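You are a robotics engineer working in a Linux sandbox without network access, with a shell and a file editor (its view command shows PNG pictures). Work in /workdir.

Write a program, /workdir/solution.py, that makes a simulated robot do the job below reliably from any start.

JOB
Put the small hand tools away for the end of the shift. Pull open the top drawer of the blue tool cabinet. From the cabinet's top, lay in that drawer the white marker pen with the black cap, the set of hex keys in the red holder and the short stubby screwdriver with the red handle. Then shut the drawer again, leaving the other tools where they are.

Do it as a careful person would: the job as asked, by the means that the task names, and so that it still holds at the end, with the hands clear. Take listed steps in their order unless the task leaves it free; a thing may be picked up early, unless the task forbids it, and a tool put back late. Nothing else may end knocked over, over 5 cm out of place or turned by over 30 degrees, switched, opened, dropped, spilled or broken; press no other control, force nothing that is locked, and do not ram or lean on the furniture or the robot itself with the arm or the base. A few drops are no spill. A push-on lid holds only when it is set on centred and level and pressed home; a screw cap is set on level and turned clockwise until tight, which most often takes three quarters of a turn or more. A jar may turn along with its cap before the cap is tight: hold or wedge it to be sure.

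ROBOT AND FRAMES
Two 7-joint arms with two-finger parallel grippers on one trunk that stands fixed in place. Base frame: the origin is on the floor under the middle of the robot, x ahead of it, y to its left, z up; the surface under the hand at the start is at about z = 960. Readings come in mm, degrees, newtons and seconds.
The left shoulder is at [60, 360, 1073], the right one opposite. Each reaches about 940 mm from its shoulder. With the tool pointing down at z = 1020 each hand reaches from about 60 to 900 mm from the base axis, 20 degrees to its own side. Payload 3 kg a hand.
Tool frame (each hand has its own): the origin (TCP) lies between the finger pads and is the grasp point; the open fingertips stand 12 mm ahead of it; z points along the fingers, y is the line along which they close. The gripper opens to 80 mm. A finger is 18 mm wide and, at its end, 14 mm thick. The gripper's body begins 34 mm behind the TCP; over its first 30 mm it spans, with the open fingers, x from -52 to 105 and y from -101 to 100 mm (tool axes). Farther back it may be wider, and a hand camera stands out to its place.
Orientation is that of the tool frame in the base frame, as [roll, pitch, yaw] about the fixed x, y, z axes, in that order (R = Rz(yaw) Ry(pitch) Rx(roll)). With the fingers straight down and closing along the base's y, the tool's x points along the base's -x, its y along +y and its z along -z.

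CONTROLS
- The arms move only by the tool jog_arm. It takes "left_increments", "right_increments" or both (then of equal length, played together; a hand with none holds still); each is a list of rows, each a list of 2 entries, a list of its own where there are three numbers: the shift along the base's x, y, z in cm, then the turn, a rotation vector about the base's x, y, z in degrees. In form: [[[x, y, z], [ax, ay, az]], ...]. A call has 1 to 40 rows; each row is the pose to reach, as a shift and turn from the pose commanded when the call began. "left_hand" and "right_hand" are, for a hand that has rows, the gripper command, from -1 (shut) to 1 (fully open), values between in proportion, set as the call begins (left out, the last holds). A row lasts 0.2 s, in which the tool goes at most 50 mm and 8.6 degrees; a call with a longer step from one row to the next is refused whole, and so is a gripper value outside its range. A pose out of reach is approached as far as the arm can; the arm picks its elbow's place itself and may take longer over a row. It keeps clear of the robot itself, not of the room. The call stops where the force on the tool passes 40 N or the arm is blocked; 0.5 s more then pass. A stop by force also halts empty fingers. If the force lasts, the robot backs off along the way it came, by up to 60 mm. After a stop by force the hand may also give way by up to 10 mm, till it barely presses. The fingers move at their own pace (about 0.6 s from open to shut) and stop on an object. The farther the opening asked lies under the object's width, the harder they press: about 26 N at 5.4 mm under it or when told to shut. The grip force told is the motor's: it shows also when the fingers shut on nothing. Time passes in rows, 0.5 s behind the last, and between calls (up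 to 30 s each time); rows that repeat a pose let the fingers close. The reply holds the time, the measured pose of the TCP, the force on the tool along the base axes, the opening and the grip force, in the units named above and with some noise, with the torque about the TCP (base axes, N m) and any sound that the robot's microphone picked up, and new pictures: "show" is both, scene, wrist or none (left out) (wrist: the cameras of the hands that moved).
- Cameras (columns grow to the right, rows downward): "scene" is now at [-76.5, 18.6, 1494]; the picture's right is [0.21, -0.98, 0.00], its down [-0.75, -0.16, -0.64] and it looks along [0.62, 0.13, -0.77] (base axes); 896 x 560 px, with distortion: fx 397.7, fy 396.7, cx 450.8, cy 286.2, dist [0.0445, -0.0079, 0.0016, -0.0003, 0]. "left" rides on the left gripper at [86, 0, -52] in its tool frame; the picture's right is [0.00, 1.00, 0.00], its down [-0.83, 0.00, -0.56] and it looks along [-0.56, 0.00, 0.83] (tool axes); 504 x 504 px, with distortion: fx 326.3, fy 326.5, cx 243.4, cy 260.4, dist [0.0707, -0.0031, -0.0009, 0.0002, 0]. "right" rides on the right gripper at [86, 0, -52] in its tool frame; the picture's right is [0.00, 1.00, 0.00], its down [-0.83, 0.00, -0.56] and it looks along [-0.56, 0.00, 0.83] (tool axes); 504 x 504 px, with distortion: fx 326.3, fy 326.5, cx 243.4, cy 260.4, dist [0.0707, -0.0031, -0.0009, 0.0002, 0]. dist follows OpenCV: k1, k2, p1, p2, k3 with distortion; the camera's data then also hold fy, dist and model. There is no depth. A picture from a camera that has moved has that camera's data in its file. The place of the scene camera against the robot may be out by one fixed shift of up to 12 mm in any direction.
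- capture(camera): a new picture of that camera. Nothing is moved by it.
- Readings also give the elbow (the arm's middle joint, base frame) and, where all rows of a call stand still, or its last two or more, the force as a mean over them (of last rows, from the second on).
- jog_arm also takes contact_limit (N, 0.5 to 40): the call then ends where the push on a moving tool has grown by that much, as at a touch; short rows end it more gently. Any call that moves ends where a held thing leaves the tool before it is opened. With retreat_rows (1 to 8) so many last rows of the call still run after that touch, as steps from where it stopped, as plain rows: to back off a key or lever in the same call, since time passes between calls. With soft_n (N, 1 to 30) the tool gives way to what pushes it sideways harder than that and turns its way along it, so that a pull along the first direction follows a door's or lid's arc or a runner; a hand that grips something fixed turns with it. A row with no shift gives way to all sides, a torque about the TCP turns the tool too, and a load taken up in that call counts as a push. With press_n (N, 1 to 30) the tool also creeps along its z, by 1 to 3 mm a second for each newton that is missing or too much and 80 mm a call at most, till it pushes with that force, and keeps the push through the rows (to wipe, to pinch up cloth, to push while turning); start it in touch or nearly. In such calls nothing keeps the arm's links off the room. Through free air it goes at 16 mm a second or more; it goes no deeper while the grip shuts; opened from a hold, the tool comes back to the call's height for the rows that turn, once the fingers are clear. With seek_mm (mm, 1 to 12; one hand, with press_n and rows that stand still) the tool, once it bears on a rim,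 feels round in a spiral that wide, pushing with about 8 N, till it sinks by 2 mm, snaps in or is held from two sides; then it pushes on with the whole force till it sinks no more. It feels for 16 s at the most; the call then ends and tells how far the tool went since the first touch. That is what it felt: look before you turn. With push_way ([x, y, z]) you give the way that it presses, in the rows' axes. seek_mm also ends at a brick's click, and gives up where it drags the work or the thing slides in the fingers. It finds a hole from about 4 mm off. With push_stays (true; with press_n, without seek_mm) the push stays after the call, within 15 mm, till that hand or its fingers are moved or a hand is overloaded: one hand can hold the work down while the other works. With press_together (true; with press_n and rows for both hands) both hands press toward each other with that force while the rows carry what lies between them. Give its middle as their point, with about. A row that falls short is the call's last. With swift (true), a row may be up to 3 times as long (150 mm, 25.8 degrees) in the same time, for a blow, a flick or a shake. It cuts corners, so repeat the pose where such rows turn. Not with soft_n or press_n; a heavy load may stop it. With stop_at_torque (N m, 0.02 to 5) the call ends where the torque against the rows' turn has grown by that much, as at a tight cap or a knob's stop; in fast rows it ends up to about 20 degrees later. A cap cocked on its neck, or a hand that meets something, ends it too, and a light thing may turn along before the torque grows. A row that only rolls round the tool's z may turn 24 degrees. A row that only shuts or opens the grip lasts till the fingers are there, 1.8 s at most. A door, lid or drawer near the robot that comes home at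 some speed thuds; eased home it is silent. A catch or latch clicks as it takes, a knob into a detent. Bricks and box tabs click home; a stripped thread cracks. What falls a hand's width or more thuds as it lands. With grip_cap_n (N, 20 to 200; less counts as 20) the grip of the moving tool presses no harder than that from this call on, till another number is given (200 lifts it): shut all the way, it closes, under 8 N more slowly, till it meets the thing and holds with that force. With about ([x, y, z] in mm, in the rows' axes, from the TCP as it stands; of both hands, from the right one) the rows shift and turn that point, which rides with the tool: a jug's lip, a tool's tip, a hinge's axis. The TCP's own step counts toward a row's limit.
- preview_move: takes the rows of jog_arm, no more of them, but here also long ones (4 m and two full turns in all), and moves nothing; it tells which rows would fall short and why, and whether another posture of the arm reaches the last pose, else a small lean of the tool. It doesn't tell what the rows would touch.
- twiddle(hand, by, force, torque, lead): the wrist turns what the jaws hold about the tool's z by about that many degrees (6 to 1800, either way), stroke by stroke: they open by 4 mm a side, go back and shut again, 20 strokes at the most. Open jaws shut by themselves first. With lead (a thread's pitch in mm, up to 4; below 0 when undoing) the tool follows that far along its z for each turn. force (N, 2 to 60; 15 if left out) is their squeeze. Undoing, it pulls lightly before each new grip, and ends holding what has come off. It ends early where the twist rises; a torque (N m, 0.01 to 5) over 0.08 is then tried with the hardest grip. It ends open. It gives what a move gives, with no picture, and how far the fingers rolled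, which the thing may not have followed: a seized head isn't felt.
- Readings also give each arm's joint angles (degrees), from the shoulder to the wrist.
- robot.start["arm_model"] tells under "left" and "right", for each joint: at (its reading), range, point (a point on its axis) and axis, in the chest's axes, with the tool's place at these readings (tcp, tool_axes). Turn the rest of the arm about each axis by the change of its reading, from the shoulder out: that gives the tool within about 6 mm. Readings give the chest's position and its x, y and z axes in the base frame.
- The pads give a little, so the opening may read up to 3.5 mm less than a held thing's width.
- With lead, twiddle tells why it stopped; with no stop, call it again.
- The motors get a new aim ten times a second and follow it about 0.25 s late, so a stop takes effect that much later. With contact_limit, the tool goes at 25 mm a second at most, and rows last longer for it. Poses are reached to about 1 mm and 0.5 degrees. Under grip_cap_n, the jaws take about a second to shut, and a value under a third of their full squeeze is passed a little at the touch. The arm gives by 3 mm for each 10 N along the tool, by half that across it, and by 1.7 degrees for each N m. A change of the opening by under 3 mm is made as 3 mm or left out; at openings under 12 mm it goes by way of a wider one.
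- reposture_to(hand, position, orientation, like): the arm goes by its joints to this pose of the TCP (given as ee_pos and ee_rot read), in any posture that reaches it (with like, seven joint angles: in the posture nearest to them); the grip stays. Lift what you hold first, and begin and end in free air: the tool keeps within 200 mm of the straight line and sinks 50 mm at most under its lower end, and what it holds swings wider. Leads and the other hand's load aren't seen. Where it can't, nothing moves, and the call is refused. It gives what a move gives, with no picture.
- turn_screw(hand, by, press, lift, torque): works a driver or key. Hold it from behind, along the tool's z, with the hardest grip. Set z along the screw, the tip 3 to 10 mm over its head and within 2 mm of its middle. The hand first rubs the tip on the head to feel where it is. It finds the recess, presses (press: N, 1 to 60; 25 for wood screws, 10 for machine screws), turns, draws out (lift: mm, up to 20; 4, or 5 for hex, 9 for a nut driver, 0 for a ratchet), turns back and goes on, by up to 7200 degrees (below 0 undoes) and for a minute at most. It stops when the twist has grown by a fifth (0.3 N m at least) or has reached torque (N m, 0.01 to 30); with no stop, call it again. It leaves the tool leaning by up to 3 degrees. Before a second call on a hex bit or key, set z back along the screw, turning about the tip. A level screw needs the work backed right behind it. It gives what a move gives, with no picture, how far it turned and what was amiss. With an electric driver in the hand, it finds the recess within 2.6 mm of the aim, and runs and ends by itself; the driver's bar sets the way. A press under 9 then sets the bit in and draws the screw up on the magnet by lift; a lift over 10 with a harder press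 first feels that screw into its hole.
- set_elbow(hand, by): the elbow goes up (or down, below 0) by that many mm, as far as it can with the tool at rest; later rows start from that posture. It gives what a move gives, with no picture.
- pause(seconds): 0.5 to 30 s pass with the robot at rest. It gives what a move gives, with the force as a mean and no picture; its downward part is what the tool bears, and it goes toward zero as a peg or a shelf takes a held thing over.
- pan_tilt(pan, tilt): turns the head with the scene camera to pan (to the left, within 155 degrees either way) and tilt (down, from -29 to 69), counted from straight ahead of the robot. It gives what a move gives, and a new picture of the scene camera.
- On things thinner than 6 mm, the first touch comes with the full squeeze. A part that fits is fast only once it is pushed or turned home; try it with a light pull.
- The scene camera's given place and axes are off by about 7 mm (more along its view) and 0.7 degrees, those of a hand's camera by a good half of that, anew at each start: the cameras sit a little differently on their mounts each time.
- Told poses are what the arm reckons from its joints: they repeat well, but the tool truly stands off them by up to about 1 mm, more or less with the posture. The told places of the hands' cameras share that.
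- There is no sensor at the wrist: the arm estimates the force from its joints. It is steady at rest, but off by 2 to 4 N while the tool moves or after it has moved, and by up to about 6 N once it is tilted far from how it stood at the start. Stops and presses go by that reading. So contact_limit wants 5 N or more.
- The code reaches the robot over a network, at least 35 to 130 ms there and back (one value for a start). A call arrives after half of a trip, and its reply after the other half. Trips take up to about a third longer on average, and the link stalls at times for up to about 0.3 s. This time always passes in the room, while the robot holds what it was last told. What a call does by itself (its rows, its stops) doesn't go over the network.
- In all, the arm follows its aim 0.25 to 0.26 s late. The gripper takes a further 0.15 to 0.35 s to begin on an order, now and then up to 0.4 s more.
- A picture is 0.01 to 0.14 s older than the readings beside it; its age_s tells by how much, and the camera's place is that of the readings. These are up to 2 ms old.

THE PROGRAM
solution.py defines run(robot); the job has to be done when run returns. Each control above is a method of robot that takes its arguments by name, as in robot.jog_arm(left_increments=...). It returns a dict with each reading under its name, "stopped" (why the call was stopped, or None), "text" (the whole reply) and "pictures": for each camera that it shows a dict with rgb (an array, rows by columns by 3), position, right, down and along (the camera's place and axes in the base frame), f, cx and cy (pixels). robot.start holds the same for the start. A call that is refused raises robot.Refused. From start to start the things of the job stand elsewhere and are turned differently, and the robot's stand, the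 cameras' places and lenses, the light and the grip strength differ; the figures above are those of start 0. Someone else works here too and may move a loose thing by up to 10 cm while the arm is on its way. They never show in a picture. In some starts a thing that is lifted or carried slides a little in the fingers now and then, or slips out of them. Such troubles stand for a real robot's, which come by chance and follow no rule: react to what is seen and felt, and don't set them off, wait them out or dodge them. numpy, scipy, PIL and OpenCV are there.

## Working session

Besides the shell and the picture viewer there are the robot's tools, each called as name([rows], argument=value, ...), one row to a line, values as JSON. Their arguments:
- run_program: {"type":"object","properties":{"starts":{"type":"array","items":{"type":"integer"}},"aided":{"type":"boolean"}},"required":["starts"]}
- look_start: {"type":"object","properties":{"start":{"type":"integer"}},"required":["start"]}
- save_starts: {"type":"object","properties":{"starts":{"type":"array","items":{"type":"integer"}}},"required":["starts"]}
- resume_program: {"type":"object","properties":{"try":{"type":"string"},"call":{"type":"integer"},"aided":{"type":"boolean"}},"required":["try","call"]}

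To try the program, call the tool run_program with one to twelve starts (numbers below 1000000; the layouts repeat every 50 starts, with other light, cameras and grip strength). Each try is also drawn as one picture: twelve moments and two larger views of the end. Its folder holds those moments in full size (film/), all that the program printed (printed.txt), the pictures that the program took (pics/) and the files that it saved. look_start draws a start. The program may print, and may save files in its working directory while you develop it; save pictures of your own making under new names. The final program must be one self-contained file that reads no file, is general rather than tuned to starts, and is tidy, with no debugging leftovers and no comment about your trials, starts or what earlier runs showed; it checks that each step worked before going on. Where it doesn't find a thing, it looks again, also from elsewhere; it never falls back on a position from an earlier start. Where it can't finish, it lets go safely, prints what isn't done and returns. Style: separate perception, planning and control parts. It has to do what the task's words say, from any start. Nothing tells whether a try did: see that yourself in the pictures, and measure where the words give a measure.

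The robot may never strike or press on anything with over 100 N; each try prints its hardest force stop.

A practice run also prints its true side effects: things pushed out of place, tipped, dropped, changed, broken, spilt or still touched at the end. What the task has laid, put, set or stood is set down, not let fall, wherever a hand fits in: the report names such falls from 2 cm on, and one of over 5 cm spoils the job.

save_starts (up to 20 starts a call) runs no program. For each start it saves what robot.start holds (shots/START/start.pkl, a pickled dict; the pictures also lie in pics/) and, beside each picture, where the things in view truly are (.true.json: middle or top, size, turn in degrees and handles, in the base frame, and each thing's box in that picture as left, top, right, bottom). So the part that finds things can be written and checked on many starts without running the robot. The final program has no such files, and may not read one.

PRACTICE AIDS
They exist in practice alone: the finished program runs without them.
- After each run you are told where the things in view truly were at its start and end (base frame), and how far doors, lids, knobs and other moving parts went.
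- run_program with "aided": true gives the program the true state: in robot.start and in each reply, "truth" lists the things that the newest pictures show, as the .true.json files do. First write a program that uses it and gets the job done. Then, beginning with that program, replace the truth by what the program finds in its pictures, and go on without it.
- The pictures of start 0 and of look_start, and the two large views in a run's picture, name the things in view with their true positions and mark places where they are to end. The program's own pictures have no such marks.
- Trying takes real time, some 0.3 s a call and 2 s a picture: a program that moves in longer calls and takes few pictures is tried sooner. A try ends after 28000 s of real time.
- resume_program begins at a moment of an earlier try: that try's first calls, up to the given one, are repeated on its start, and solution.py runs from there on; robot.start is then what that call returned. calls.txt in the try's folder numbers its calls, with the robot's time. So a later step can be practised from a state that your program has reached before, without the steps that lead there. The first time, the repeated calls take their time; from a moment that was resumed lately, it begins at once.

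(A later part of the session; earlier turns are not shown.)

```bash
cd /workdir && cat src/p0.py src/p2.py
```

```text
"""Put the marker pen, the hex key set and the stubby screwdriver into the top drawer.

The file has five parts: models (what the cabinet, the tools and the gripper are like),
perception (where they are), planning (how to take and lay a tool), control (moving the
arms) and the job itself. Lengths are in mm, angles in degrees, forces in newtons.
A planar pose is (x, y, yaw).
"""
import contextlib
import itertools
from dataclasses import dataclass, field, replace

import cv2
import numpy as np
from scipy.spatial.transform import Rotation

X, Y, Z = np.eye(3)
TOOL_DOWN = np.diag([-1.0, 1.0, -1.0])  # fingers down, camera towards the robot


def turn(axis, degrees):
    return Rotation.from_rotvec(np.asarray(axis) * degrees, degrees=True).as_matrix()


def wrapped(angle):
    return (angle + 180.0) % 360.0 - 180.0


def placed(points, pose, height=0.0):
    """Points given in the frame of a planar pose, in the base frame."""
    return np.asarray(points, float) @ turn(Z, pose[2]).T + [pose[0], pose[1], height]


def placed_many(points, poses, height=0.0):
    """The same for many poses at once: poses by points by 3."""
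    yaw = np.radians(poses[:, 2:3])
    cos, sin = np.cos(yaw).astype(np.float32), np.sin(yaw).astype(np.float32)
    x, y, z = points.T.astype(np.float32)
    out = np.empty((len(poses), len(points), 3), np.float32)
    out[..., 0] = cos * x - sin * y + poses[:, 0:1]
    out[..., 1] = sin * x + cos * y + poses[:, 1:2]
    out[..., 2] = z + height
    return out


def grid(*axes):
    return np.array(list(itertools.product(*axes)), float)


def spaced(low, high, step):
    return np.linspace(low, high, int(np.ceil((high - low) / step)) + 1)


# ======================================================================================
# Models
# ======================================================================================

# The cabinet's frame lies in the middle of its front face; x points into the cabinet.
MAT_Z = 960.0
RIM_Z = 970.0
RIM_WIDTH = 8.0
TOP_DEPTH = 460.0
TOP_HALF_WIDTH = 340.0
DRAWER_FLOOR_Z = 852.0
DRAWER_EDGE_Z = 930.0
DRAWER_HALF_WIDTH = 283.0  # inside
PANEL_THICKNESS = 18.0
PANEL_HALF_WIDTH = 315.0
PULL_DEPTH = 35.0  # the pull is an angle section: a flat top and a lip turned down
PULL_HEIGHT = 24.0
PULL_MIDDLE_Z = 916.5

# How a patch of surface looks. PLAIN stands for anything but the thing's own colour, and
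# GLOSSY for steel and black plastic, which may or may not shine.
RED, BLUE, WHITE, WOOD, KEYS, PLAIN, GLOSSY = range(7)
SAMPLE_STEP = 1.5
ASPECT_CELL = 2.0


def turned(height, look, *profile):
    """Surface samples (point, normal, look) of a round body along x, from (x, radius) pairs."""
    rows = []
    for (x0, r0), (x1, r1) in zip(profile, profile[1:]):
        slope = np.arctan2(r0 - r1, x1 - x0)
        count = int(np.ceil(np.hypot(x1 - x0, r1 - r0) / SAMPLE_STEP))
        for share in (np.arange(count) + 0.5) / count:
            radius = r0 + share * (r1 - r0)
            around = np.linspace(0, 2 * np.pi, int(2 * np.pi * radius / SAMPLE_STEP) + 3)[1:]
            rows += [[x0 + share * (x1 - x0), radius * np.cos(a), height + radius * np.sin(a),
                      np.sin(slope), np.cos(slope) * np.cos(a), np.cos(slope) * np.sin(a), look]
                     for a in around]
    return np.array(rows)


def face(xs, ys, zs, normal, look):
    """Surface samples of a rectangle; of its three spans one is a single number."""
    axes = [[span] if np.isscalar(span) else
            spaced(span[0] + SAMPLE_STEP / 2, span[1] - SAMPLE_STEP / 2, SAMPLE_STEP)
            for span in (xs, ys, zs)]
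    points = grid(*axes)
    return np.c_[points, np.tile([*normal, look], (len(points), 1))]


def bar(xs, ys, zs, look):
    """Top and long sides of a box."""
    return np.vstack([face(xs, ys, zs[1], Z, look), face(xs, ys[0], zs, -Y, look),
                      face(xs, ys[1], zs, Y, look)])


def nose_down(samples, degrees, pivot):
    """Surface samples tipped forwards about a point."""
    rotation = turn(Y, degrees).T
    return np.c_[(samples[:, :3] - pivot) @ rotation + pivot, samples[:, 3:6] @ rotation, samples[:, 6]]


@dataclass
class Hold:
    """Where a tool is gripped: across its long axis, at a point on that axis."""
    height: float  # of the axis above the support
    width: float
    places: dict  # along the axis, with what speaks against each
    bites: tuple  # how far the pads reach past the axis, the best one first
    loose_bites: tuple  # the same where the fingers only have to push the tool aside
    most_roll: int  # of the hand round the axis
    is_loose: bool = False

    def loosened(self):
        return replace(self, bites=self.loose_bites, is_loose=True)


@dataclass
class Tip:
    """The glossy front part that tells a tool's ends apart, as a stretch of its axis."""
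    start: tuple
    end: tuple
    radius: float


class Shape:
    """A tool lying on a level support, along x, with its middle above the origin."""

    def __init__(self, parts, colour, anchor, least_match,
                 clue=None, hold=None, tows=(), pivot=None, tip=None):
        self.samples = np.vstack(parts)
        self.solid = self.samples[:, :3]
        self.colour = colour  # its main look
        self.clue = colour if clue is None else clue  # the look by which it is searched for
        self.anchor = np.array(anchor, float)  # a point with that look
        self.least_match = least_match
        self.hold = hold
        self.tows = tows  # holds that are good enough to tow it by, but not to carry it
        self.pivot = pivot  # turned end for end about this x, it looks much the same
        self.tip = tip
        self.length = np.ptp(self.solid[:, 0])
        self.outline = self.solid[::7]
        self.coloured = self.samples[::7, 6] < PLAIN  # of the outline's points
        self.aspects = {}

    def aspect(self, sight):
        """Points and looks of what is visible from a direction, in random order.

        Each stands for the same area of the picture. Small things get a plain border, in
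        which their colour has to have ended.
        """
        key = tuple(np.round(8 * sight / np.linalg.norm(sight)).astype(int))
        if key not in self.aspects:
            towards = np.array(key) / np.linalg.norm(key)
            across = np.cross(towards, X if abs(towards[0]) < 0.7 else Y)
            across /= np.linalg.norm(across)
            plane = np.array([across, np.cross(towards, across)])
            front = self.samples[self.samples[:, 3:6] @ towards >= 0]
            front = front[np.argsort(-front[:, :3] @ towards)]
            cells = np.floor(front[:, :3] @ plane.T / ASPECT_CELL).astype(int)
            low = cells.min(axis=0) - 5
            cells, first = np.unique(cells - low, axis=0, return_index=True)
            points, looks = front[first, :3], front[first, 6]
            middles = (cells + low + 0.5) * ASPECT_CELL
            points = points + (middles - points @ plane.T) @ plane
            if self.length < 150:
                filled = np.zeros(cells.max(axis=0) + 6, np.uint8)
                filled[tuple(cells.T)] = 1
                ring = np.argwhere(cv2.dilate(filled, np.ones((7, 7), np.uint8))
                                   > cv2.dilate(filled, np.ones((3, 3), np.uint8)))
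                nearest = np.linalg.norm(ring[:, None] - cells, axis=2).argmin(axis=1)
                border = points[nearest] + (ring - cells[nearest]) * ASPECT_CELL @ plane
                points, looks = np.vstack([points, border]), np.r_[looks, np.full(len(ring), PLAIN)]
            order = np.random.default_rng(0).permutation(np.nonzero(looks != GLOSSY)[0])
            self.aspects[key] = points[order], looks[order].astype(np.intp)
        return self.aspects[key]


MARKER, HEX_SET, STUBBY = "marker pen", "hex key set", "stubby screwdriver"
LEVEL, BRUSH, FLAT_DRIVER = "spirit level", "wire brush", "flat screwdriver"
WANTED = (MARKER, HEX_SET, STUBBY)
HEX_PLACES = {-2: 0, -11: 0.6, 7: 0.9, -20: 3.5}  # it is heavy, and swings down if held off its middle

# The ways each thing can lie. Large and distinct things come first: what they explain in
# a picture is not offered to the later ones.
SHAPES = {
    LEVEL: [Shape([bar((-217, -21), (-11, 11), (0, 52), RED),
                   bar((21, 217), (-11, 11), (0, 52), RED),
                   bar((-21, 21), (-11, 11), (0, 50), PLAIN),
                   bar((-225, -217), (-11, 11), (0, 52), PLAIN),
                   bar((217, 225), (-11, 11), (0, 52), PLAIN)],
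                  RED, (75, 0, 40), 0.4)],
    BRUSH: [Shape([bar((-133, -15), (-8.5, 8.5), (32, 40), WOOD),
                   bar((-15, 128), (-12.5, 12.5), (31, 40), WOOD),
                   bar((-135, 135), (-15, 15), (20, 30), GLOSSY)],
                  WOOD, (50, 0, 38), 0.35)],
    HEX_SET: [Shape([face((-52.5, 52.5), -17.5, (0, 27), -Y, RED),
                     face((-52.5, 52.5), 17.5, (0, 27), Y, RED),
                     face((-52.5, 52.5), (-17.5, -13), 27, Z, RED),
                     face((-52.5, 52.5), (13, 17.5), 27, Z, RED),
                     face((-41, 31), (-11, -4), 24, Z, KEYS),
                     face((-41, 23), (-4, 1.5), 24, Z, KEYS),
                     face((-41, 11), (1.5, 10), 24, Z, KEYS)],
                    RED, (-10, 0, 24), 0.3, clue=KEYS, pivot=0,
                    hold=Hold(14, 35, HEX_PLACES, (7, 4, 1, -2), (2, -3, -7), 16)),
              Shape([bar((-52.5, 52.5), (-14, 14), (0, 35), RED)],
                    RED, (0, 0, 35), 0.45,
                    hold=Hold(17.5, 28, HEX_PLACES, (8, 4, 1, -2), (2, -4, -9), 16))],
    STUBBY: [Shape([nose_down(part, 5, (-27, 0, 16.5)) for part in (
                    turned(16.5, RED, (-47, 0), (-45.5, 9), (-42.5, 14), (-39.5, 16.3)),
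                    turned(16.5, PLAIN, (-39.5, 16.5), (-30, 17.5), (-16, 17), (-5, 12.2)),
                    turned(16.5, RED, (-5, 12.2), (3, 13.3), (4.6, 11), (5, 3)),
                    turned(16.5, GLOSSY, (5, 3), (47.5, 3)))],
                   RED, (-1, 0, 21), 0.2,
                   hold=Hold(16.5, 35, {-27: 0, -32: 0.4, -21: 0.7}, (10, 7.5, 5, 3), (3, -1, -5), 24),
                   tows=(Hold(14.3, 26.5, {0: 0, 4: 0.5}, (7, 4, 2), (), 24),  # by the collar
                         Hold(12, 6, {24: 0, 30: 0.3, 36: 0.8}, (6, 4, 2), (), 16)),  # by the shaft
                   pivot=-21, tip=Tip((10, 0, 13.3), (27, 0, 11.8), 5))],
    FLAT_DRIVER: [Shape([turned(15.5, BLUE, (-109, 0), (-106, 11), (-94, 16.5)),
                         turned(15.5, PLAIN, (-94, 16.5), (-27, 13)),
                         turned(15.5, BLUE, (-27, 13), (-9, 12.5)),
                         turned(15.5, PLAIN, (-9, 3), (107, 3))],
                        BLUE, (-18, 0, 24), 0.3)],
    MARKER: [Shape([turned(9, GLOSSY, (-67.5, 7), (-59, 8)),
                    turned(9, WHITE, (-59, 9), (19, 9)),
                    turned(9, GLOSSY, (19, 9.5), (67.5, 9))],
                   WHITE, (-20, 0, 13), 0.35,
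                   hold=Hold(9, 18, {-2: 0, -14: 0.3, 8: 0.6, -28: 1, 30: 1.4, -42: 2},
                             (5.5, 4, 2.5, 1), (0, -3.5), 16),
                   pivot=-20, tip=Tip((34, 0, 9), (62, 0, 9), 13))],
}

# The gripper in the tool frame, as boxes (x span, y span, z span). A finger's y counts
# outwards from its pad.
OPEN_WIDTH = 80.0
FINGERTIP = 12.5
PAD_CORNER = np.array([7.0, 0.0, 11.0])
FINGER_BOXES = [((-9, 9), (0, 14), (4, FINGERTIP)), ((-9, 9), (0, 16), (-9, 4)),
                ((-10.5, 10.5), (8, 24), (-34, -14))]
HAND_BOXES = [((-19, 20), (-95, 95), (-100, -34)), ((-19, 20), (-103, 103), (-100, -44)),
              ((-52, -22), (-18, 18), (-88, -43)),  # housing opposite the camera
              ((75, 102), (-15, 15), (-88, -47)), ((95, 111), (-15, 15), (-80, -62)),  # camera
              ((-46, 46), (-25, 25), (-200, -103)), ((-33, 33), (-95, 46), (-150, -103))]
# Where a finger's dark pad borders on its light body: two ends and the way to the light side.
PAD_EDGES = [((9.4, 8.7, 9.6), (9.4, 8.9, -5.0), Y), ((9.4, 7.8, -5.3), (-8.6, 7.8, -4.8), Y),
             ((-8.6, 7.8, -4.8), (-8.6, 0.0, -4.8), -X)]
WRIST_BEHIND = 207.0  # the wrist's centre from the TCP, along and across the tool
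WRIST_ASIDE = 88.0


def box_skin(boxes, step):
    """Points on the faces of boxes."""
    skins = []
    for box in boxes:
        points = grid(*(spaced(low, high, step) for low, high in box))
        skins.append(points[np.isclose(points[:, :, None], box).any(axis=(1, 2))])
    return np.vstack(skins)


def both_fingers(finger, opening):
    one = finger + [0, opening / 2, 0]
    return np.vstack([one, one * [1, -1, 1]])


FINGER_SKIN = box_skin(FINGER_BOXES, 6)
HAND_SKIN = box_skin(HAND_BOXES, 14)
HAND_CORNERS = np.vstack([box_skin(HAND_BOXES, 1000),
                          both_fingers(box_skin(FINGER_BOXES, 1000), OPEN_WIDTH)])


# ======================================================================================
# Planning
# ======================================================================================

LONGEST_REACH = 708.0  # from the shoulder to the wrist's centre
SHORTEST_REACH = 300.0
TWIST_RANGE = (-105.0, 195.0)  # of the right hand against its arm's plane; the left is mirrored
TRAVEL_Z = MAT_Z + 72  # the hand and its load pass above this, clear of the tallest tool
MARGIN_COSTS = {8: 0.0, 5: 0.8, 3: 2.0, 2: 3.5}  # sideways clearance of the fingers
LAYING_MARGIN_COSTS = {42: 0.0, 32: 0.4, 22: 0.9, 14: 1.8, 8: 3.2}  # and of a tool in the drawer
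HAND_MARGIN = 8
AWKWARD = 5.0  # a grasp that costs more is worth pushing the tool aside for
VERY_AWKWARD = 10.0  # and even dragging it
SHIFT_DISTANCES = (10, 20, 35, 60, 100, 150)


def hand_frame(yaw, pitch=0.0, roll=0.0):
    """Fingers down and the camera behind, for a heading; pitch lifts the camera."""
    return turn(Z, yaw) @ turn(X, roll) @ turn(Y, pitch) @ TOOL_DOWN


def angle_between(one, other):
    return np.degrees(np.arccos(np.clip((np.sum(one * other) - 1) / 2, -1, 1)))


def lean_and_heading(orientation):
    """A hand's orientation as a heading with the fingers down, then a lean (rotation vector)."""
    axis = np.cross(-Z, orientation[:, 2])
    angle = np.degrees(np.arctan2(np.linalg.norm(axis), -orientation[2, 2]))
    lean = axis / (np.linalg.norm(axis) + 1e-9) * angle
    upright = turn(lean, -1) @ orientation
    return lean, np.degrees(np.arctan2(-upright[1, 0], -upright[0, 0]))


class Reach:
    """Which poses one arm can take, by the distance of its wrist and the twist of its hand."""

    def __init__(self, side, shoulder):
        self.side = side
        self.shoulder = np.asarray(shoulder, float)
        self.sign = 1 if side == "right" else -1

    def stretch(self, position, orientation):
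        fingers = orientation[:, 2]
        offset = position - WRIST_BEHIND * fingers - self.shoulder
        along = offset @ fingers
        across = np.linalg.norm(offset - np.multiply.outer(along, fingers), axis=-1)
        return np.hypot(along, across - WRIST_ASIDE)
< truncated lines 331-368 >
...(orientation)[0] for _, orientation in (start, end)]
        headings = [self.heading(*pose)[0] for pose in (start, end)]
        swing = abs(headings[1] - headings[0]) + np.linalg.norm(leans[1] - leans[0])
        return [(start[0] + share * (end[0] - start[0]),
                 turn(leans[0] + share * (leans[1] - leans[0]), 1)
                 @ hand_frame(headings[0] + share * (headings[1] - headings[0])))
                for share in eased(max(np.linalg.norm(end[0] - start[0]) / step, swing / 7.5))]


def eased(steps):
    """Shares of a way, none longer than 1 / steps, the first and last ones shorter."""
    speeds = np.r_[0.3, 0.7, np.ones(int(np.ceil(max(steps - 2, 0)))), 0.7, 0.3]
    return np.cumsum(speeds) / speeds.sum()


def above(position, orientation, load=None):
    """The point over a position at which the open hand and its load are at travel height."""
    parts = [HAND_CORNERS] + ([] if load is None else [load])
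    lowest = (np.vstack(parts) @ orientation[2]).min()
    return position * [1, 1, 0] + (TRAVEL_Z - lowest) * Z


class Terrain:
    """A height map round a spot, one cell to the millimetre."""
    RADIUS = 300

    def __init__(self, scene, middle, without=None):
        self.corner = np.asarray(middle[:2]) - self.RADIUS
        cells = np.indices((2 * self.RADIUS, 2 * self.RADIUS)).transpose(1, 2, 0) + 0.5
        local = (cells + self.corner - scene.cabinet[:2]) @ turn(Z, scene.cabinet[2])[:2, :2]
        x, y = local[..., 0], np.abs(local[..., 1])
        on_top = (x > 0) & (x < TOP_DEPTH) & (y < TOP_HALF_WIDTH)
        on_mat = (x > RIM_WIDTH) & (x < TOP_DEPTH - RIM_WIDTH) & (y < TOP_HALF_WIDTH - RIM_WIDTH)
        in_drawer = (x < 0) & (x > PANEL_THICKNESS - scene.opening) & (y < DRAWER_HALF_WIDTH)
        self.heights = np.select([on_mat, on_top, in_drawer], [MAT_Z, RIM_Z, DRAWER_FLOOR_Z],
                                 DRAWER_EDGE_Z).astype(np.float32)
        for name, thing in scene.things.items():
            if name != without:
                points = placed(thing.shape.solid, thing.pose, thing.support)
                np.maximum.at(self.heights, self.cells(points), points[:, 2] + 2)
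        self.widened = {}

    def cells(self, points):
        cells = np.clip((points[..., :2] - self.corner).astype(np.intp), 0, 2 * self.RADIUS - 1)
        return cells[..., 0], cells[..., 1]

    def gaps(self, points, positions, margin):
        """For each position, how far points that are carried there stay above everything."""
        if margin not in self.widened:
            disc = cv2.getStructuringElement(cv2.MORPH_ELLIPSE, (2 * margin + 1, 2 * margin + 1))
            self.widened[margin] = cv2.dilate(self.heights, disc)
        there = positions[:, None] + points
        return there[..., 2] - self.widened[margin][self.cells(there)]

    def clearance(self, points, positions, margin):
        return self.gaps(points, positions, margin).min(axis=1)


@dataclass
class HandPose:
    side: str
    position: np.ndarray
    orientation: np.ndarray
    opening: float
    cost: float
    hold: Hold = None

    @property
    def is_press(self):
        return self.hold is None

    def is_near(self, other):
        return (self.side == other.side and np.linalg.norm(self.position - other.position) < 30
                and angle_between(self.orientation, other.orientation) < 20)


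def reluctance(side, orientation, present, failed):
    """A cost for changing an earlier plan, and a higher one for repeating a failed one."""
    cost = 0.0
    if present is not None:
        cost += 1.5 if side != present.side else 0.012 * angle_between(orientation, present.orientation)
    for pose in failed:
        if pose.side == side:
            cost += 3 * max(1 - angle_between(orientation, pose.orientation) / 30, 0)
    return cost


def plan_grasp(scene, name, reaches, present=None, failed=(), hold=None):
    """The best pose to lower an open hand to, straight down, to grip a tool; or None."""
    thing = scene.things[name]
    hold = hold or thing.shape.hold
    everything, others = Terrain(scene, thing.pose), Terrain(scene, thing.pose, without=name)
    axis = turn(Z, thing.pose[2])[:, 0]
    choices = list(itertools.product(hold.places, hold.bites))
    spots = placed([[place, 0, hold.height] for place, _ in choices], thing.pose, thing.support)
    bites = np.array([bite for _, bite in choices])
    grip_costs = np.array([hold.places[place] + 0.6 * hold.bites.index(bite) ** 2
                           for place, bite in choices])

    attitudes = [(0.04 * abs(pitch - 14) + 0.09 * abs(roll) + 0.12 * abs(skew), way, skew, pitch, roll)
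                 for way in (0, 180) for skew in (0, -12, 12, -24, 24, -36, 36)
                 for pitch in range(-28, 43, 7)
                 for roll in range(-hold.most_roll, hold.most_roll + 1, hold.most_roll // 4)]
    best = None
    for attitude_cost, way, skew, pitch, roll in sorted(attitudes):
        bound = np.inf if best is None else best.cost
        if attitude_cost >= bound:
            break
        orientation = hand_frame(thing.pose[2] + way + skew, pitch, roll)
        forward = np.cross(axis, orientation[:, 1])
        forward *= np.sign(forward @ orientation[:, 2]) / np.linalg.norm(forward)
        positions = spots - np.outer(np.abs(forward @ orientation) @ PAD_CORNER - bites, forward)
        side_costs = np.array([reach.cost(positions, orientation)
                               + reluctance(reach.side, orientation, present, failed)
                               for reach in reaches])
        costs = attitude_cost + grip_costs + side_costs.min(axis=0)
        open_to = np.nonzero(costs < bound)[0]
        if len(open_to):
            shut = both_fingers(FINGER_SKIN, hold.width) @ orientation.T
            open_to = open_to[others.clearance(shut, positions[open_to], 1) > 0.3]
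        if len(open_to):
            hand = HAND_SKIN @ orientation.T
            open_to = open_to[everything.clearance(hand, positions[open_to], HAND_MARGIN) > 4]
        if not len(open_to):
            continue
        for gap in (14, 19, 10, 7, 4.5, 3):
            opening = min(hold.width + 2 * gap, OPEN_WIDTH)
            fingers = both_fingers(FINGER_SKIN, opening) @ orientation.T
            for margin, margin_cost in MARGIN_COSTS.items():
                fits = open_to[everything.clearance(fingers, positions[open_to], margin) > 0.3]
                if len(fits):
                    pick = fits[costs[fits].argmin()]
                    if best is None or costs[pick] + margin_cost < best.cost:
                        best = HandPose(reaches[side_costs[:, pick].argmin()].side, positions[pick],
                                        orientation, opening, costs[pick] + margin_cost, hold)
    return best


def plan_presses(scene, name, reaches, present=None, failed=()):
    """Poses at which the shut fingertips rest on a tool's back to drag it, the best first."""
    thing = scene.things[name]
    hold = thing.shape.hold
    others = Terrain(scene, thing.pose, without=name)
    spots = grid(list(hold.places)[:3], (0, -2, 2, -4, 4, -6, 6), [2 * hold.height])
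    spot_costs = np.array([hold.places[place] + 0.3 * abs(aside) for place, aside, _ in spots])
    backs = placed(spots, thing.pose, thing.support)
    presses = []
    for skew, pitch, reach in itertools.product(range(0, 360, 15), range(-14, 57, 7), reaches):
        orientation = hand_frame(thing.pose[2] + skew, pitch)
        fingers = both_fingers(FINGER_SKIN, 0) @ orientation.T
        positions = backs - fingers[fingers[:, 2] < fingers[:, 2].min() + 0.1].mean(axis=0)
        costs = (0.04 * abs(pitch) + spot_costs + reach.cost(positions, orientation)
                 + reluctance(reach.side, orientation, present, failed))
        if costs.min() < np.inf:
            costs[(others.clearance(fingers, positions, 2) < 3)
                  | (others.clearance(HAND_SKIN @ orientation.T, positions, HAND_MARGIN) < 6)] = np.inf
        if costs.min() < np.inf:
            position = positions[costs.argmin()]
            presses.append(HandPose(reach.side, position, orientation, 0.0, costs.min()))
    return sorted(presses, key=lambda press: press.cost)[:60]


def plan_shift(scene, name, reaches, contacts, ways, to_beat):
    """One of the contacts and a push across the mat after which a grasp costs less; or None."""
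    thing = scene.things[name]
    others = Terrain(scene, thing.pose, without=name)
    outline = thing.outline() + Z
    touching = (others.gaps(outline, np.zeros((1, 3)), 2) < 0).sum()

    def can_follow(contact, shifts):
        reach = next(reach for reach in reaches if reach.side == contact.side)
        positions, orientation = contact.position + shifts, contact.orientation
        fingers = both_fingers(FINGER_SKIN, 0 if contact.is_press else contact.hold.width + 14)
        return (reach.stretch(above(positions[-1], orientation), orientation) < LONGEST_REACH
                and others.clearance(fingers @ orientation.T, positions[2:], 1).min() > 0
                and others.clearance(HAND_SKIN @ orientation.T, positions, HAND_MARGIN).min() > 2)

    best = None
    for distance in SHIFT_DISTANCES:
        for way in ways:
            shifts = np.outer(spaced(0, distance, 4), way / np.linalg.norm(way))
            if (others.gaps(outline, shifts, 0) < 0).sum(axis=1).max() > touching:
                continue
            contact = next((contact for contact in contacts if can_follow(contact, shifts)), None)
            if contact is None or contact.is_press and distance < 20:
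                continue
            moved = replace(thing, pose=thing.pose + shifts[-1])
            grasp = plan_grasp(replace(scene, things={**scene.things, name: moved}), name, reaches)
            if grasp and grasp.cost + 0.02 * distance < to_beat:
                best, to_beat = (contact, shifts[-1]), grasp.cost + 0.02 * distance
        if best and to_beat < AWKWARD:
            break
    return best


def plan_taking(scene, name, reaches, present=None, failed=()):
    """A grasp (None if there is none) and None; or a way to touch the tool and a push to free it."""
    shape = scene.things[name].shape
    grasp = plan_grasp(scene, name, reaches, present, failed)
    cost = np.inf if grasp is None else grasp.cost
    any_way = [turn(Z, scene.cabinet[2] + angle)[:, 0] for angle in np.arange(0, 360, 22.5)]
    options = []  # what speaks against each, its hand poses, its ways and the gain it has to bring
    if cost > AWKWARD:
        for hold in (*shape.tows, shape.hold.loosened()):
            contact = plan_grasp(scene, name, reaches, present, failed, hold)
            if contact and hold.is_loose:
                sideways = np.outer((1, -1), contact.orientation[:, 1] * [1, 1, 0])
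                options.append((contact.cost + 3, [contact], sideways, AWKWARD / 2))
            elif contact:
                options.append((contact.cost, [contact], any_way, AWKWARD / 2))
    if cost > VERY_AWKWARD:
        presses = plan_presses(scene, name, reaches, present, failed)
        if presses:
            options.append((presses[0].cost + 12, presses, any_way, VERY_AWKWARD / 2))
    for _, contacts, ways, gain in sorted(options, key=lambda option: option[0]):
        shift = plan_shift(scene, name, reaches, contacts, ways, cost - gain)
        if shift:
            return shift
    return grasp, None


@dataclass
class Load:
    """A gripped tool in the hand's frame; shutting has squared it up between the pads."""
    shape: Shape
    origin: np.ndarray
    axes: np.ndarray
    sureness: float

    @classmethod
    def gripped(cls, thing, position, orientation):
        hold = thing.shape.hold
        along = turn(Z, thing.pose[2])[:, 0] @ orientation
        middle = (placed([[0, 0, hold.height]], thing.pose, thing.support)[0] - position) @ orientation
        squared = along * [1, 0, 1] / np.hypot(along[0], along[2])
        held_at = -middle @ along
        up = np.cross(squared, Y) * -np.sign(squared[0])
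        origin = (middle + held_at * along) * [1, 0, 1] - held_at * squared - hold.height * up
        return cls(thing.shape, origin, np.array([squared, np.cross(up, squared), up]).T, thing.sureness)

    def outline(self):
        points = np.vstack([self.shape.outline, self.shape.outline * [1, 1, 0]])
        return points @ self.axes.T + self.origin

    @property
    def level_pitch(self):
        """The pitch of the hand at which the tool is level."""
        return np.degrees(np.arctan2(self.axes[0, 2], -self.axes[2, 2]))

    def lying(self, position, orientation, support):
        """Where the tool lies after it is set down with the hand in that pose."""
        along = orientation @ self.axes[:, 0]
        middle = position + orientation @ (self.origin + self.shape.hold.height * self.axes[:, 2])
        pose = np.array([*middle[:2], np.degrees(np.arctan2(along[1], along[0]))])
        return Sighting(self.shape, pose, support, match=0.6, sureness=self.sureness)


def plan_laying(scene, load, reach, failed=()):
    """The best pose at which a gripped tool lies on a free part of the drawer's floor; or None."""
    middle = placed([[-scene.opening / 2, 0, 0]], scene.cabinet)[0]
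    terrain = Terrain(scene, middle)
    opening = min(load.shape.hold.width + 16, OPEN_WIDTH)
    slots = grid(np.arange(70 - scene.opening, -60, 6), np.arange(-170, 171, 17), [0])
    underside = load.origin - load.axes[:, 0] * (load.origin @ load.axes[:, 0])
    best = None
    for slope, way in itertools.product((0, -7, 7, -14, 14, -21, 21), (0, 180)):
        orientation = hand_frame(scene.cabinet[2] + way, load.level_pitch + slope)
        height = DRAWER_FLOOR_Z - underside @ orientation[2]
        positions = placed(slots, scene.cabinet, height)
        costs = (0.15 * abs(slope) + way / 90 + 0.004 * np.abs(slots[:, 1])
                 + np.concatenate([reach.cost(position[None], orientation) for position in positions]))
        for pose in failed:
            costs += 4 * (np.abs(positions[:, 1] - pose.position[1]) < 45)
        flat = load.outline() @ orientation.T * [1, 1, 0] + (DRAWER_FLOOR_Z + 1 - height) * Z
        lower = np.vstack([flat[::3], both_fingers(FINGER_SKIN, opening) @ orientation.T + 8 * Z])
        hand = HAND_SKIN @ orientation.T
        for margin, margin_cost in LAYING_MARGIN_COSTS.items():
            open_to = np.nonzero(costs + margin_cost < (np.inf if best is None else best.cost))[0]
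            if len(open_to):
                open_to = open_to[terrain.clearance(lower, positions[open_to], margin) > 0]
            if len(open_to):
                open_to = open_to[terrain.clearance(hand, positions[open_to], min(margin, 14)) > 4]
            if len(open_to):
                pick = open_to[costs[open_to].argmin()]
                best = HandPose(reach.side, positions[pick], orientation, opening,
                                costs[pick] + margin_cost)
    return best
```

```bash
cd /workdir && cat src/p1.py
```

```text
# ======================================================================================
# Perception
# ======================================================================================

def ramp(values, low, high):
    return np.clip((values - low) / (high - low), 0.0, 1.0)


class View:
    """A picture with its camera, and the parts of it that are hidden or explained."""

    def __init__(self, picture, correction=0.0):
        self.position = (np.asarray(picture["position"]) + correction).astype(np.float32)
        self.axes = np.array([picture["right"], picture["down"], picture["along"]], np.float32)
        self.matrix = np.array([[picture["f"], 0, picture["cx"]],
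                                [0, picture.get("fy", picture["f"]), picture["cy"]], [0, 0, 1]])
        self.distortion = np.array(picture.get("dist", np.zeros(5)), float)
        self.rgb = cv2.GaussianBlur(np.asarray(picture["rgb"], np.float32), (0, 0), 0.7)
        self.grey = self.rgb.mean(axis=2)
        red, _, blue = self.rgb.transpose(2, 0, 1)
        self.blueness = ramp((blue - red) / (blue + 10), 0.22, 0.45)
        self.free = np.ones(self.grey.shape, np.uint8)

    def pixels(self, points):
        """Columns and rows of points, and whether they lie in front of the lens."""
        local = (points - self.position) @ self.axes.T
        depth = np.maximum(local[..., 2], 1.0)
        x, y = np.clip(local[..., 0] / depth, -2, 2), np.clip(local[..., 1] / depth, -2, 2)
        k1, k2, p1, p2, k3 = self.distortion.tolist()
        (fx, _, cx), (_, fy, cy) = self.matrix[:2].tolist()
        r2 = np.minimum(x * x + y * y, 3.0)
        scale = 1 + r2 * (k1 + r2 * (k2 + r2 * k3))
        u = fx * (x * scale + 2 * p1 * x * y + p2 * (r2 + 2 * x * x)) + cx
        v = fy * (y * scale + 2 * p2 * x * y + p1 * (r2 + 2 * y * y)) + cy
        return u, v, local[..., 2] > 1.0

    def cells(self, points):
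        """Rows and columns to index the picture with, and which points can be seen there."""
        u, v, ahead = self.pixels(points)
        rows, columns = self.grey.shape
        inside = ahead & (u >= 0) & (u <= columns - 1) & (v >= 0) & (v <= rows - 1)
        row = np.where(inside, v + 0.5, 0).astype(np.intp)
        column = np.where(inside, u + 0.5, 0).astype(np.intp)
        return row, column, inside & (self.free[row, column] > 0)

    def sample(self, image, points):
        row, column, seen = self.cells(points)
        return image[row, column], seen

    def onto_plane(self, u, v, height):
        """Where the rays through pixels meet a level plane."""
        pixels = np.c_[u, v].astype(np.float64).reshape(-1, 1, 2)
        flat = cv2.undistortPoints(pixels, self.matrix, self.distortion).reshape(-1, 2)
        rays = np.c_[flat, np.ones(len(flat))] @ self.axes
        rays = rays[rays[:, 2] < -0.1]
        return self.position + rays * ((height - self.position[2]) / rays[:, 2:])

    def cover(self, points, margin):
        """Leave out of later searches what a convex thing hides, with a margin in mm."""
        u, v, ahead = self.pixels(points)
        if ahead.sum() < 3:
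            return
        hull = cv2.convexHull(np.c_[u, v][ahead].round().astype(np.int32))
        distance = np.median(np.linalg.norm(points - self.position, axis=1))
        cv2.fillConvexPoly(self.free, hull, 0)
        cv2.polylines(self.free, [hull], True, 0, int(2 * margin * self.matrix[0, 0] / distance) + 1)

    def cover_fingers(self, position, orientation, opening):
        for box in FINGER_BOXES:
            for finger in np.split(both_fingers(grid(*box), opening), 2):
                self.cover(finger @ orientation.T + position, 6)

    def streaks(self, start, end, radius):
        """How strongly fine streaks run along a line, within a radius of it; None if unseen."""
        across = np.cross(end - start, self.position - start)
        offsets = np.arange(-radius - 5, radius + 5.1, 0.5)
        strip = (np.linspace(start, end, 24)[:, None]
                 + offsets[:, None] * across / np.linalg.norm(across)).astype(np.float32)
        inner = np.abs(offsets) <= radius
        rows = self.cells(strip)[2][:, inner].all(axis=1)
        if rows.sum() < 7:
            return None
        rgb = cv2.remap(self.rgb, *self.pixels(strip)[:2], cv2.INTER_LINEAR)
        shade = np.log(rgb.mean(axis=2) + 8)
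        detail = shade - cv2.GaussianBlur(shade, (21, 1), 2.5)
        coloured = (np.ptp(rgb, axis=2) > 0.4 * (rgb.max(axis=2) + 10)).astype(np.uint8)
        coloured = cv2.erode(coloured, np.ones((1, 7), np.uint8))
        detail[cv2.dilate(coloured, np.ones((3, 19), np.uint8)) > 0] = 0
        return np.abs(np.median(detail[rows][:, inner], axis=0)).mean()

    def looks(self, support, ground):
        """How much each pixel has each look, given the dark support's height and brightness."""
        red, green, blue = self.rgb.transpose(2, 0, 1)
        top, bottom = self.rgb.max(axis=2), self.rgb.min(axis=2)
        warmth = (green - blue) / (red + 10)
        looks = np.zeros((PLAIN, *red.shape), np.float32)
        looks[RED] = ramp((red - green - 0.5 * np.maximum(blue - red, 0)) / (red + 20)
                          - 2.5 * np.maximum(warmth - 0.03, 0), 0.08, 0.24)
        looks[BLUE] = self.blueness * ramp(top / ground, 1.2, 1.8)
        span = int(30 * self.matrix[0, 0] / max(self.position[2] - support, 60)) | 1
        around = cv2.morphologyEx(cv2.blur(bottom, (3, 3)), cv2.MORPH_OPEN,
                                  np.ones((span, span), np.uint8))
        lift = bottom / (np.clip(around, 0.6 * ground, 2.5 * ground) + 3)
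        looks[WHITE] = ((0.8 * ramp(lift, 1.15, 1.5) + 0.2 * ramp(lift, 1.7, 2.3))
                        * ramp(bottom / (top + 1), 0.5, 0.65))
        looks[WOOD] = (ramp(warmth, 0.05, 0.13) * ramp((red - green) / (red + 10), 0.0, 0.06)
                       * ramp(red / ground, 1.2, 1.7) * (1 - looks[RED]))
        leafy = ramp((green - red) / (green + 10), 0.15, 0.3) * ramp(top / ground, 1.1, 1.6)
        looks[KEYS] = np.maximum.reduce([looks[BLUE], looks[WHITE], leafy,
                                         ramp(warmth, 0.2, 0.35) * ramp(top / ground, 1.2, 1.8)])
        return looks


def camera_offset(view, shade, position, orientation):
    """How far a hand's camera sits off its told place (tool axes), judged by the finger pads.

    shade is the log brightness of one or more pictures with the hand open. None if the edges of
    the two pads don't show clearly.
    """
    lines = [np.linspace(start, end, int(1.4 * np.linalg.norm(np.subtract(start, end))))[1:-1]
             for start, end, _ in PAD_EDGES]
    edge = np.vstack(lines)
    to_light = np.repeat([way for _, _, way in PAD_EDGES], [len(line) for line in lines], axis=0)

    def score(shifts, bands):
        contrast = 0.0
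        for band in bands:
            (light, light_seen), (dark, dark_seen) = (
                view.sample(shade, both_fingers(edge + way * to_light, OPEN_WIDTH) @ orientation.T
                            + position - shifts[:, None]) for way in (band, -band))
            contrast += np.clip(light - dark, -0.3, 0.5) * (light_seen & dark_seen) / len(bands)
        worse, better = np.sort(contrast.reshape(len(shifts), 2, -1).mean(axis=2)).T
        return 0.8 * worse + 0.2 * better

    shifts = grid(spaced(-11, 11, 1), spaced(-11, 11, 1), spaced(-16, 16, 2)) @ view.axes
    shift = shifts[score(shifts, (0.6, 1.2)).argmax()]
    for step in (0.6, 0.25):
        shifts = shift + step * grid(range(-3, 4), range(-3, 4), range(-6, 7, 2)) @ view.axes
        scores = score(shifts, (0.3, 0.6))
        shift = shifts[scores > scores.max() - 0.004].mean(axis=0)
    return shift @ orientation if scores.max() > 0.31 else None


def climb(score, pose, steps):
    """Improve a planar pose by pattern search with the given (shift, turn) step sizes."""
    moves = grid((0, -1, 1), (0, -1, 1), (0, -1, 1))
    for shift, swing in steps:
        for _ in range(6):
            poses = pose + moves @ turn(Z, pose[2]).T * [shift, shift, swing]
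            best = int(np.argmax(score(poses)))
            pose = poses[best]
            if best == 0:
                break
    return pose


def rim_line(inset):
    """Points round the cabinet's top, that far inside the rim, and their outward normals."""
    front, back = RIM_WIDTH + inset, TOP_DEPTH - RIM_WIDTH - inset
    side = TOP_HALF_WIDTH - RIM_WIDTH - inset
    across, along = np.linspace(-320, 320, 101), np.linspace(20, TOP_DEPTH - 20, 67)
    edges = [(grid([front], across, [0]), -X), (grid([back], across, [0]), X),
             (grid(along, [-side], [0]), -Y), (grid(along, [side], [0]), Y)]
    return (np.vstack([points for points, _ in edges]),
            np.vstack([np.tile(normal, (len(points), 1)) for points, normal in edges]))


def rim_contrast(view, poses, bands):
    """How well the blue of the rim ends where the mat would begin, from -1 to 1."""
    edge, outward = rim_line(1.2)  # blur lets the blue reach a little over the mat
    camera = turn(Z, -poses[0, 2]) @ (view.position - [*poses[0, :2], 0])
    from_outside = ((camera - edge) * outward).sum(axis=1) > 0
    edge[:, 2] = np.where(from_outside, RIM_Z, MAT_Z - 2)
    contrast = 0.0
    for band in bands:
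        rim, rim_seen = view.sample(view.blueness, placed_many(edge + band * outward, poses))
        mat, mat_seen = view.sample(view.blueness, placed_many(edge - band * outward, poses))
        contrast += ((rim - mat) * (rim_seen & mat_seen)).mean(axis=1)
    return contrast / len(bands)


def refine_cabinet(views, guess):
    """The cabinet's pose from views of its whole top and a rough guess; or None."""
    poses = guess + grid(np.arange(-48, 49, 4), np.arange(-48, 49, 4), np.arange(-3, 4))
    fits = []
    for view in views:
        pose = climb(lambda near: rim_contrast(view, near, (1, 2.5, 4, 5.5, 7)),
                     poses[rim_contrast(view, poses, (3, 6)).argmax()],
                     ((2, 0.3), (1, 0.15), (0.5, 0.08)))
        if rim_contrast(view, pose[None], (5,))[0] > 0.2:
            fits.append(pose)
    return np.mean(fits, axis=0) if fits else None


def nudge_cabinet(view, cabinet):
    """The cabinet's pose, shifted a little to suit whatever part of the rim a close view shows."""
    shifts = grid(spaced(-7, 7, 0.5), spaced(-7, 7, 0.5), [0])
    scores = rim_contrast(view, cabinet + shifts, (0.7, 1.5, 3)) - 2e-4 * (shifts ** 2).sum(axis=1)
    return cabinet + shifts[scores.argmax()]


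def find_cabinet(view):
    """The rough pose of the dark mat in its blue rim, from a distant view; or None."""
    near_blue = cv2.dilate(view.blueness, np.ones((11, 11), np.uint8))
    dark = (1 - view.blueness) * ramp(view.grey / np.median(view.grey), 2.0, 1.3)
    across, along = np.linspace(-290, 290, 16), np.linspace(50, 400, 8)
    front, behind_front = grid([0], across, [0]), grid([RIM_WIDTH + 8], across, [0])
    sides = grid(along, (-TOP_HALF_WIDTH, TOP_HALF_WIDTH), [0])
    inside = np.vstack([grid((35, 55, 100, 250, 400), across[::2], [0]), sides * [1, 0.91, 1]])
    best, best_score = None, 0.35
    for yaw in np.arange(-12, 12.1, 1.5):
        poses = grid(np.arange(250, 680, 5), np.arange(-360, 361, 10), [yaw])
        scores = 1.0
        for image, points, power in ((view.blueness, front, 1), (dark, behind_front, 1),
                                     (near_blue, sides, 2), (dark, inside, 3)):
            values, seen = view.sample(image, placed_many(points, poses, RIM_Z))
            scores = scores * (values * seen).mean(axis=1) ** power
        if scores.max() > best_score:
            best, best_score = poses[scores > 0.97 * scores.max()].mean(axis=0), scores.max()
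    return best


def drawer_opening(view, cabinet):
    """How far the top drawer is out, from where its blue panel meets the pull; or None."""
    across = np.linspace(-250, 250, 51)
    dull = 1 - view.blueness
    dark = dull * ramp(view.grey, 130, 90)

    def share(image, offsets):
        strip = placed(grid(offsets, across, [0]), cabinet, DRAWER_EDGE_Z)
        values, seen = view.sample(image, strip)
        return values[seen].mean() if seen.mean() > 0.15 else 0.0

    def score(opening):
        inside = share(dark, np.linspace(30 - opening, -30, 6)) if opening > 70 else 0.0
        return inside * min(share(view.blueness, np.array([1, 3, 6, 10]) - opening),
                            share(dull, np.array([-1, -3, -6, -10]) - opening))

    openings = np.arange(70.0, 380.0)
    scores = np.array([score(opening) for opening in openings])
    return float(openings[scores.argmax()]) if scores.max() > 0.5 else None


@dataclass
class Sighting:
    shape: Shape
    pose: np.ndarray
    support: float  # height of what it lies on
    evidence: float = 0.0  # pixels that speak for it, less those that speak against
    match: float = 0.0  # the same as a share of its coloured pixels
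    seen: float = 0.0  # share of its coloured parts that the picture shows
    sureness: float = 0.0  # that it points this way and not the other, as log odds

    @property
    def in_drawer(self):
        return self.support == DRAWER_FLOOR_Z

    def outline(self):
        return placed(self.shape.outline, self.pose, self.support)

    def is_near(self, pose):
        return np.linalg.norm(self.pose[:2] - pose[:2]) < 10

    def is_credible(self):
        least_seen = min(0.3, 40 / self.shape.length)
        return self.match >= self.shape.least_match and self.seen >= least_seen and self.evidence > 40

    def is_clear(self):
        return self.seen > 0.7 and self.match > 1.3 * self.shape.least_match


class Finder:
    """Fits the shapes to one picture of one support: the mat, or the drawer's floor."""

    def __init__(self, view, cabinet, support, xs, half_width):
        self.view, self.cabinet, self.support = view, cabinet, support
        self.xs, self.half_width = xs, half_width
        ground = grid(spaced(xs[0] + 8, xs[1] - 8, 8), spaced(8 - half_width, half_width - 8, 8), [5])
        ground = placed(ground, cabinet, support)
        values, seen = view.sample(view.grey, ground)
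        brightness = max(float(np.median(values[seen])), 15.0) if seen.any() else 45.0
        self.looks = view.looks(support, brightness)
        window = np.zeros_like(view.free)
        u, v, ahead = view.pixels(ground)
        if ahead.sum() > 2:
            cv2.fillConvexPoly(window, cv2.convexHull(np.c_[u, v][ahead].astype(np.int32)), 1)
        self.looks[BLUE] *= window  # the cabinet's own blue is no tool's

    def on_support(self, points, slack=0.0):
        local = (points[:, :2] - self.cabinet[:2]) @ turn(Z, self.cabinet[2])[:2, :2]
        return ((local[:, 0] > self.xs[0] - slack) & (local[:, 0] < self.xs[1] + slack)
                & (np.abs(local[:, 1]) < self.half_width + slack))

    def weigh(self, shape, poses, count):
        """For neighbouring poses: the evidence, the coloured pixels seen, and their share."""
        sight = self.view.position - placed([shape.anchor], poses[0], self.support)[0]
        points, looks = shape.aspect(turn(Z, -poses[0, 2]) @ sight)
        coloured = looks[:count] != PLAIN
        there = placed_many(points[:count], poses, self.support)
        pixels = ((ASPECT_CELL * self.view.matrix[0, 0]) ** 2 * max(1, len(points) / count)
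                  / ((there[0] - self.view.position) ** 2).sum(axis=1))
        row, column, seen = self.view.cells(there)
        likeness = self.looks[np.where(coloured, looks[:count], shape.colour), row, column]
        votes = np.where(coloured, 2 * likeness - 1, -likeness)
        shown = seen & coloured
        return (votes * seen) @ pixels, shown @ pixels, shown.sum(axis=1) / max(coloured.sum(), 1)

    def judge(self, shape, pose):
        (evidence,), (shown,), (share,) = self.weigh(shape, pose[None], 2500)
        return Sighting(shape, pose, self.support, evidence, evidence / (shown + 1e-6), share)

    def refine(self, shape, pose, shifts=(5, 2.5, 1.2, 0.6)):
        steps = [(shift, shift * 120 / shape.length) for shift in shifts]
        return self.judge(shape, climb(lambda poses: self.weigh(shape, poses, 1500)[0], pose, steps))

    def guesses(self, shape):
        """The few best poses among those that put the shape's anchor on its clue colour."""
        v, u = np.nonzero((self.looks[shape.clue] > 0.5) & (self.view.free > 0))
        if len(u) < 10:
            return []
        spots = self.view.onto_plane(u, v, self.support + shape.anchor[2])
        cell = 4.0 + shape.length / 80
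        spots = np.unique(np.round(spots[self.on_support(spots), :2] / cell), axis=0) * cell
        spots = spots[::len(spots) // 1200 + 1]
        patches = np.floor(spots / max(80, shape.length)) @ [1, 100]
        best = []
        for patch in np.unique(patches):
            near = spots[patches == patch]
            for yaw in np.arange(0, 360, min(15, 2000 / shape.length)):
                poses = np.c_[near - (turn(Z, yaw) @ shape.anchor)[:2], np.full(len(near), yaw)]
                evidence = self.weigh(shape, poses, 350)[0]
                best.append((evidence.max(), poses[evidence.argmax()]))
        return [pose for evidence, pose in sorted(best, key=lambda b: -b[0])[:8] if evidence > 0]

    def search(self, name):
        """The best fit of a thing anywhere on the support, or None."""
        for shape in SHAPES[name]:
            fits = [self.refine(shape, pose) for pose in self.guesses(shape)]
            fits = [fit for fit in fits if fit.is_credible() and self.on_support(
                placed(shape.outline[shape.coloured], fit.pose), RIM_WIDTH).mean() > 0.85]
            if fits:
                return max(fits, key=lambda fit: fit.evidence)
        return None

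    def follow(self, name, known):
        """Where a thing is now, given where it was: there still, elsewhere, or None."""
        in_view = self.judge(known.shape, known.pose).seen
        fit = self.refine(known.shape, known.pose, (2.5, 1.2, 0.6))
        enough = max(0.75 * known.match, known.shape.least_match) if name in WANTED else 0.0
        if fit.seen < 0.1 and name in WANTED or fit.match < enough:
            found = self.search(name)
            if found and found.evidence > fit.evidence and (in_view > 0.5 or found.is_clear()):
                return self.oriented(found, known)
            if in_view > 0.5 and not fit.is_credible():
                return None
        if fit.seen > 0.8 and fit.is_credible():
            return self.oriented(fit, known)
        return replace(known, seen=fit.seen if fit.is_credible() else 0.0)

    def oriented(self, thing, known=None):
        """The fit, turned end for end if this picture and the earlier ones speak for that."""
        shape, tip = thing.shape, thing.shape.tip
        if shape.pivot is None:
            return thing
        x, y, _ = placed([[2 * shape.pivot, 0, 0]], thing.pose)[0]
        other = self.refine(shape, np.array([x, y, thing.pose[2] + 180]), (2.5, 1.2, 0.6))
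        odds = (3 if tip else 12) * (thing.match - other.match)
        for sign, fit in ((1, thing), (-1, other)) if tip else ():
            start, end = placed([tip.start, tip.end], fit.pose, self.support)
            streaks = self.view.streaks(start, end, tip.radius)
            if streaks is not None:
                odds += sign * np.clip(np.log(streaks / 0.01 + 1e-6), -1.2, 1.5)
        if known is not None:
            alike = np.cos(np.radians(thing.pose[2] - known.pose[2]))
            odds += known.sureness * np.sign(alike) * (abs(alike) > 0.8)
        return replace(thing if odds >= 0 else other, sureness=min(abs(odds), 2.2))


@dataclass
class Scene:
    """What is known: the cabinet's pose, how far the drawer is out, and the things by name."""
    cabinet: np.ndarray
    opening: float = 0.0
    things: dict = field(default_factory=dict)

    def point(self, x, y, z):
        """A point given in the cabinet's frame."""
        return placed([[x, y, z]], self.cabinet)[0]

    def top_finder(self, view):
        return Finder(view, self.cabinet, MAT_Z, (RIM_WIDTH, TOP_DEPTH - RIM_WIDTH),
                      TOP_HALF_WIDTH - RIM_WIDTH)

    def drawer_finder(self, view):
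        view.cover(placed(grid(spaced(0, TOP_DEPTH, 20), spaced(-TOP_HALF_WIDTH, TOP_HALF_WIDTH, 20),
                               (DRAWER_EDGE_Z, RIM_Z)), self.cabinet), 2)
        view.cover(placed(grid(np.array([-PULL_DEPTH, PANEL_THICKNESS]) - self.opening,
                               spaced(-PANEL_HALF_WIDTH, PANEL_HALF_WIDTH, 20), [DRAWER_EDGE_Z]),
                          self.cabinet), 2)
        return Finder(view, self.cabinet, DRAWER_FLOOR_Z, (PANEL_THICKNESS - self.opening, 80.0),
                      DRAWER_HALF_WIDTH)

    def survey(self, views):
        """Find the things on the top afresh, each where the views together speak for it most."""
        finders = [self.top_finder(view) for view in views]
        for name in SHAPES:
            known = self.things.get(name)
            if known is not None and known.in_drawer:
                continue
            options = [[finder.refine(found.shape, found.pose, (2.5, 1.2)) for finder in finders]
                       for found in filter(None, (finder.search(name) for finder in finders))]
            fits = max(options, default=[], key=lambda fits: sum(fit.evidence for fit in fits)
                       + max(fit.evidence for fit in fits))
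            found, own = None, {}
            for finder, fit in sorted(zip(finders, fits), key=lambda pair: pair[1].evidence):
                if fit.is_credible():
                    found = own[finder] = finder.oriented(fit, found)
            if self.note(name, found):
                for finder in finders:
                    finder.view.cover(own.get(finder, self.things[name]).outline(), 3)

    def note(self, name, found):
        """Record a sighting or its lack. Of the tools that stay, only a clear one counts."""
        if name in WANTED or name not in self.things or found and found.is_clear():
            self.things.pop(name, None)
            if found:
                self.things[name] = found
        return name in self.things

    def update(self, finder):
        """Bring what is known of one support up to date with a view of a part of it."""
        for name in SHAPES:
            known = self.things.get(name)
            if known is None and (name in WANTED or finder.support == MAT_Z):
                found = finder.search(name)
                found = finder.oriented(found) if found and found.seen > 0.5 else None
            elif known is not None and known.support == finder.support:
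                found = finder.follow(name, known)
            else:
                continue
            if self.note(name, found):
                finder.view.cover(self.things[name].outline(), 3)
```

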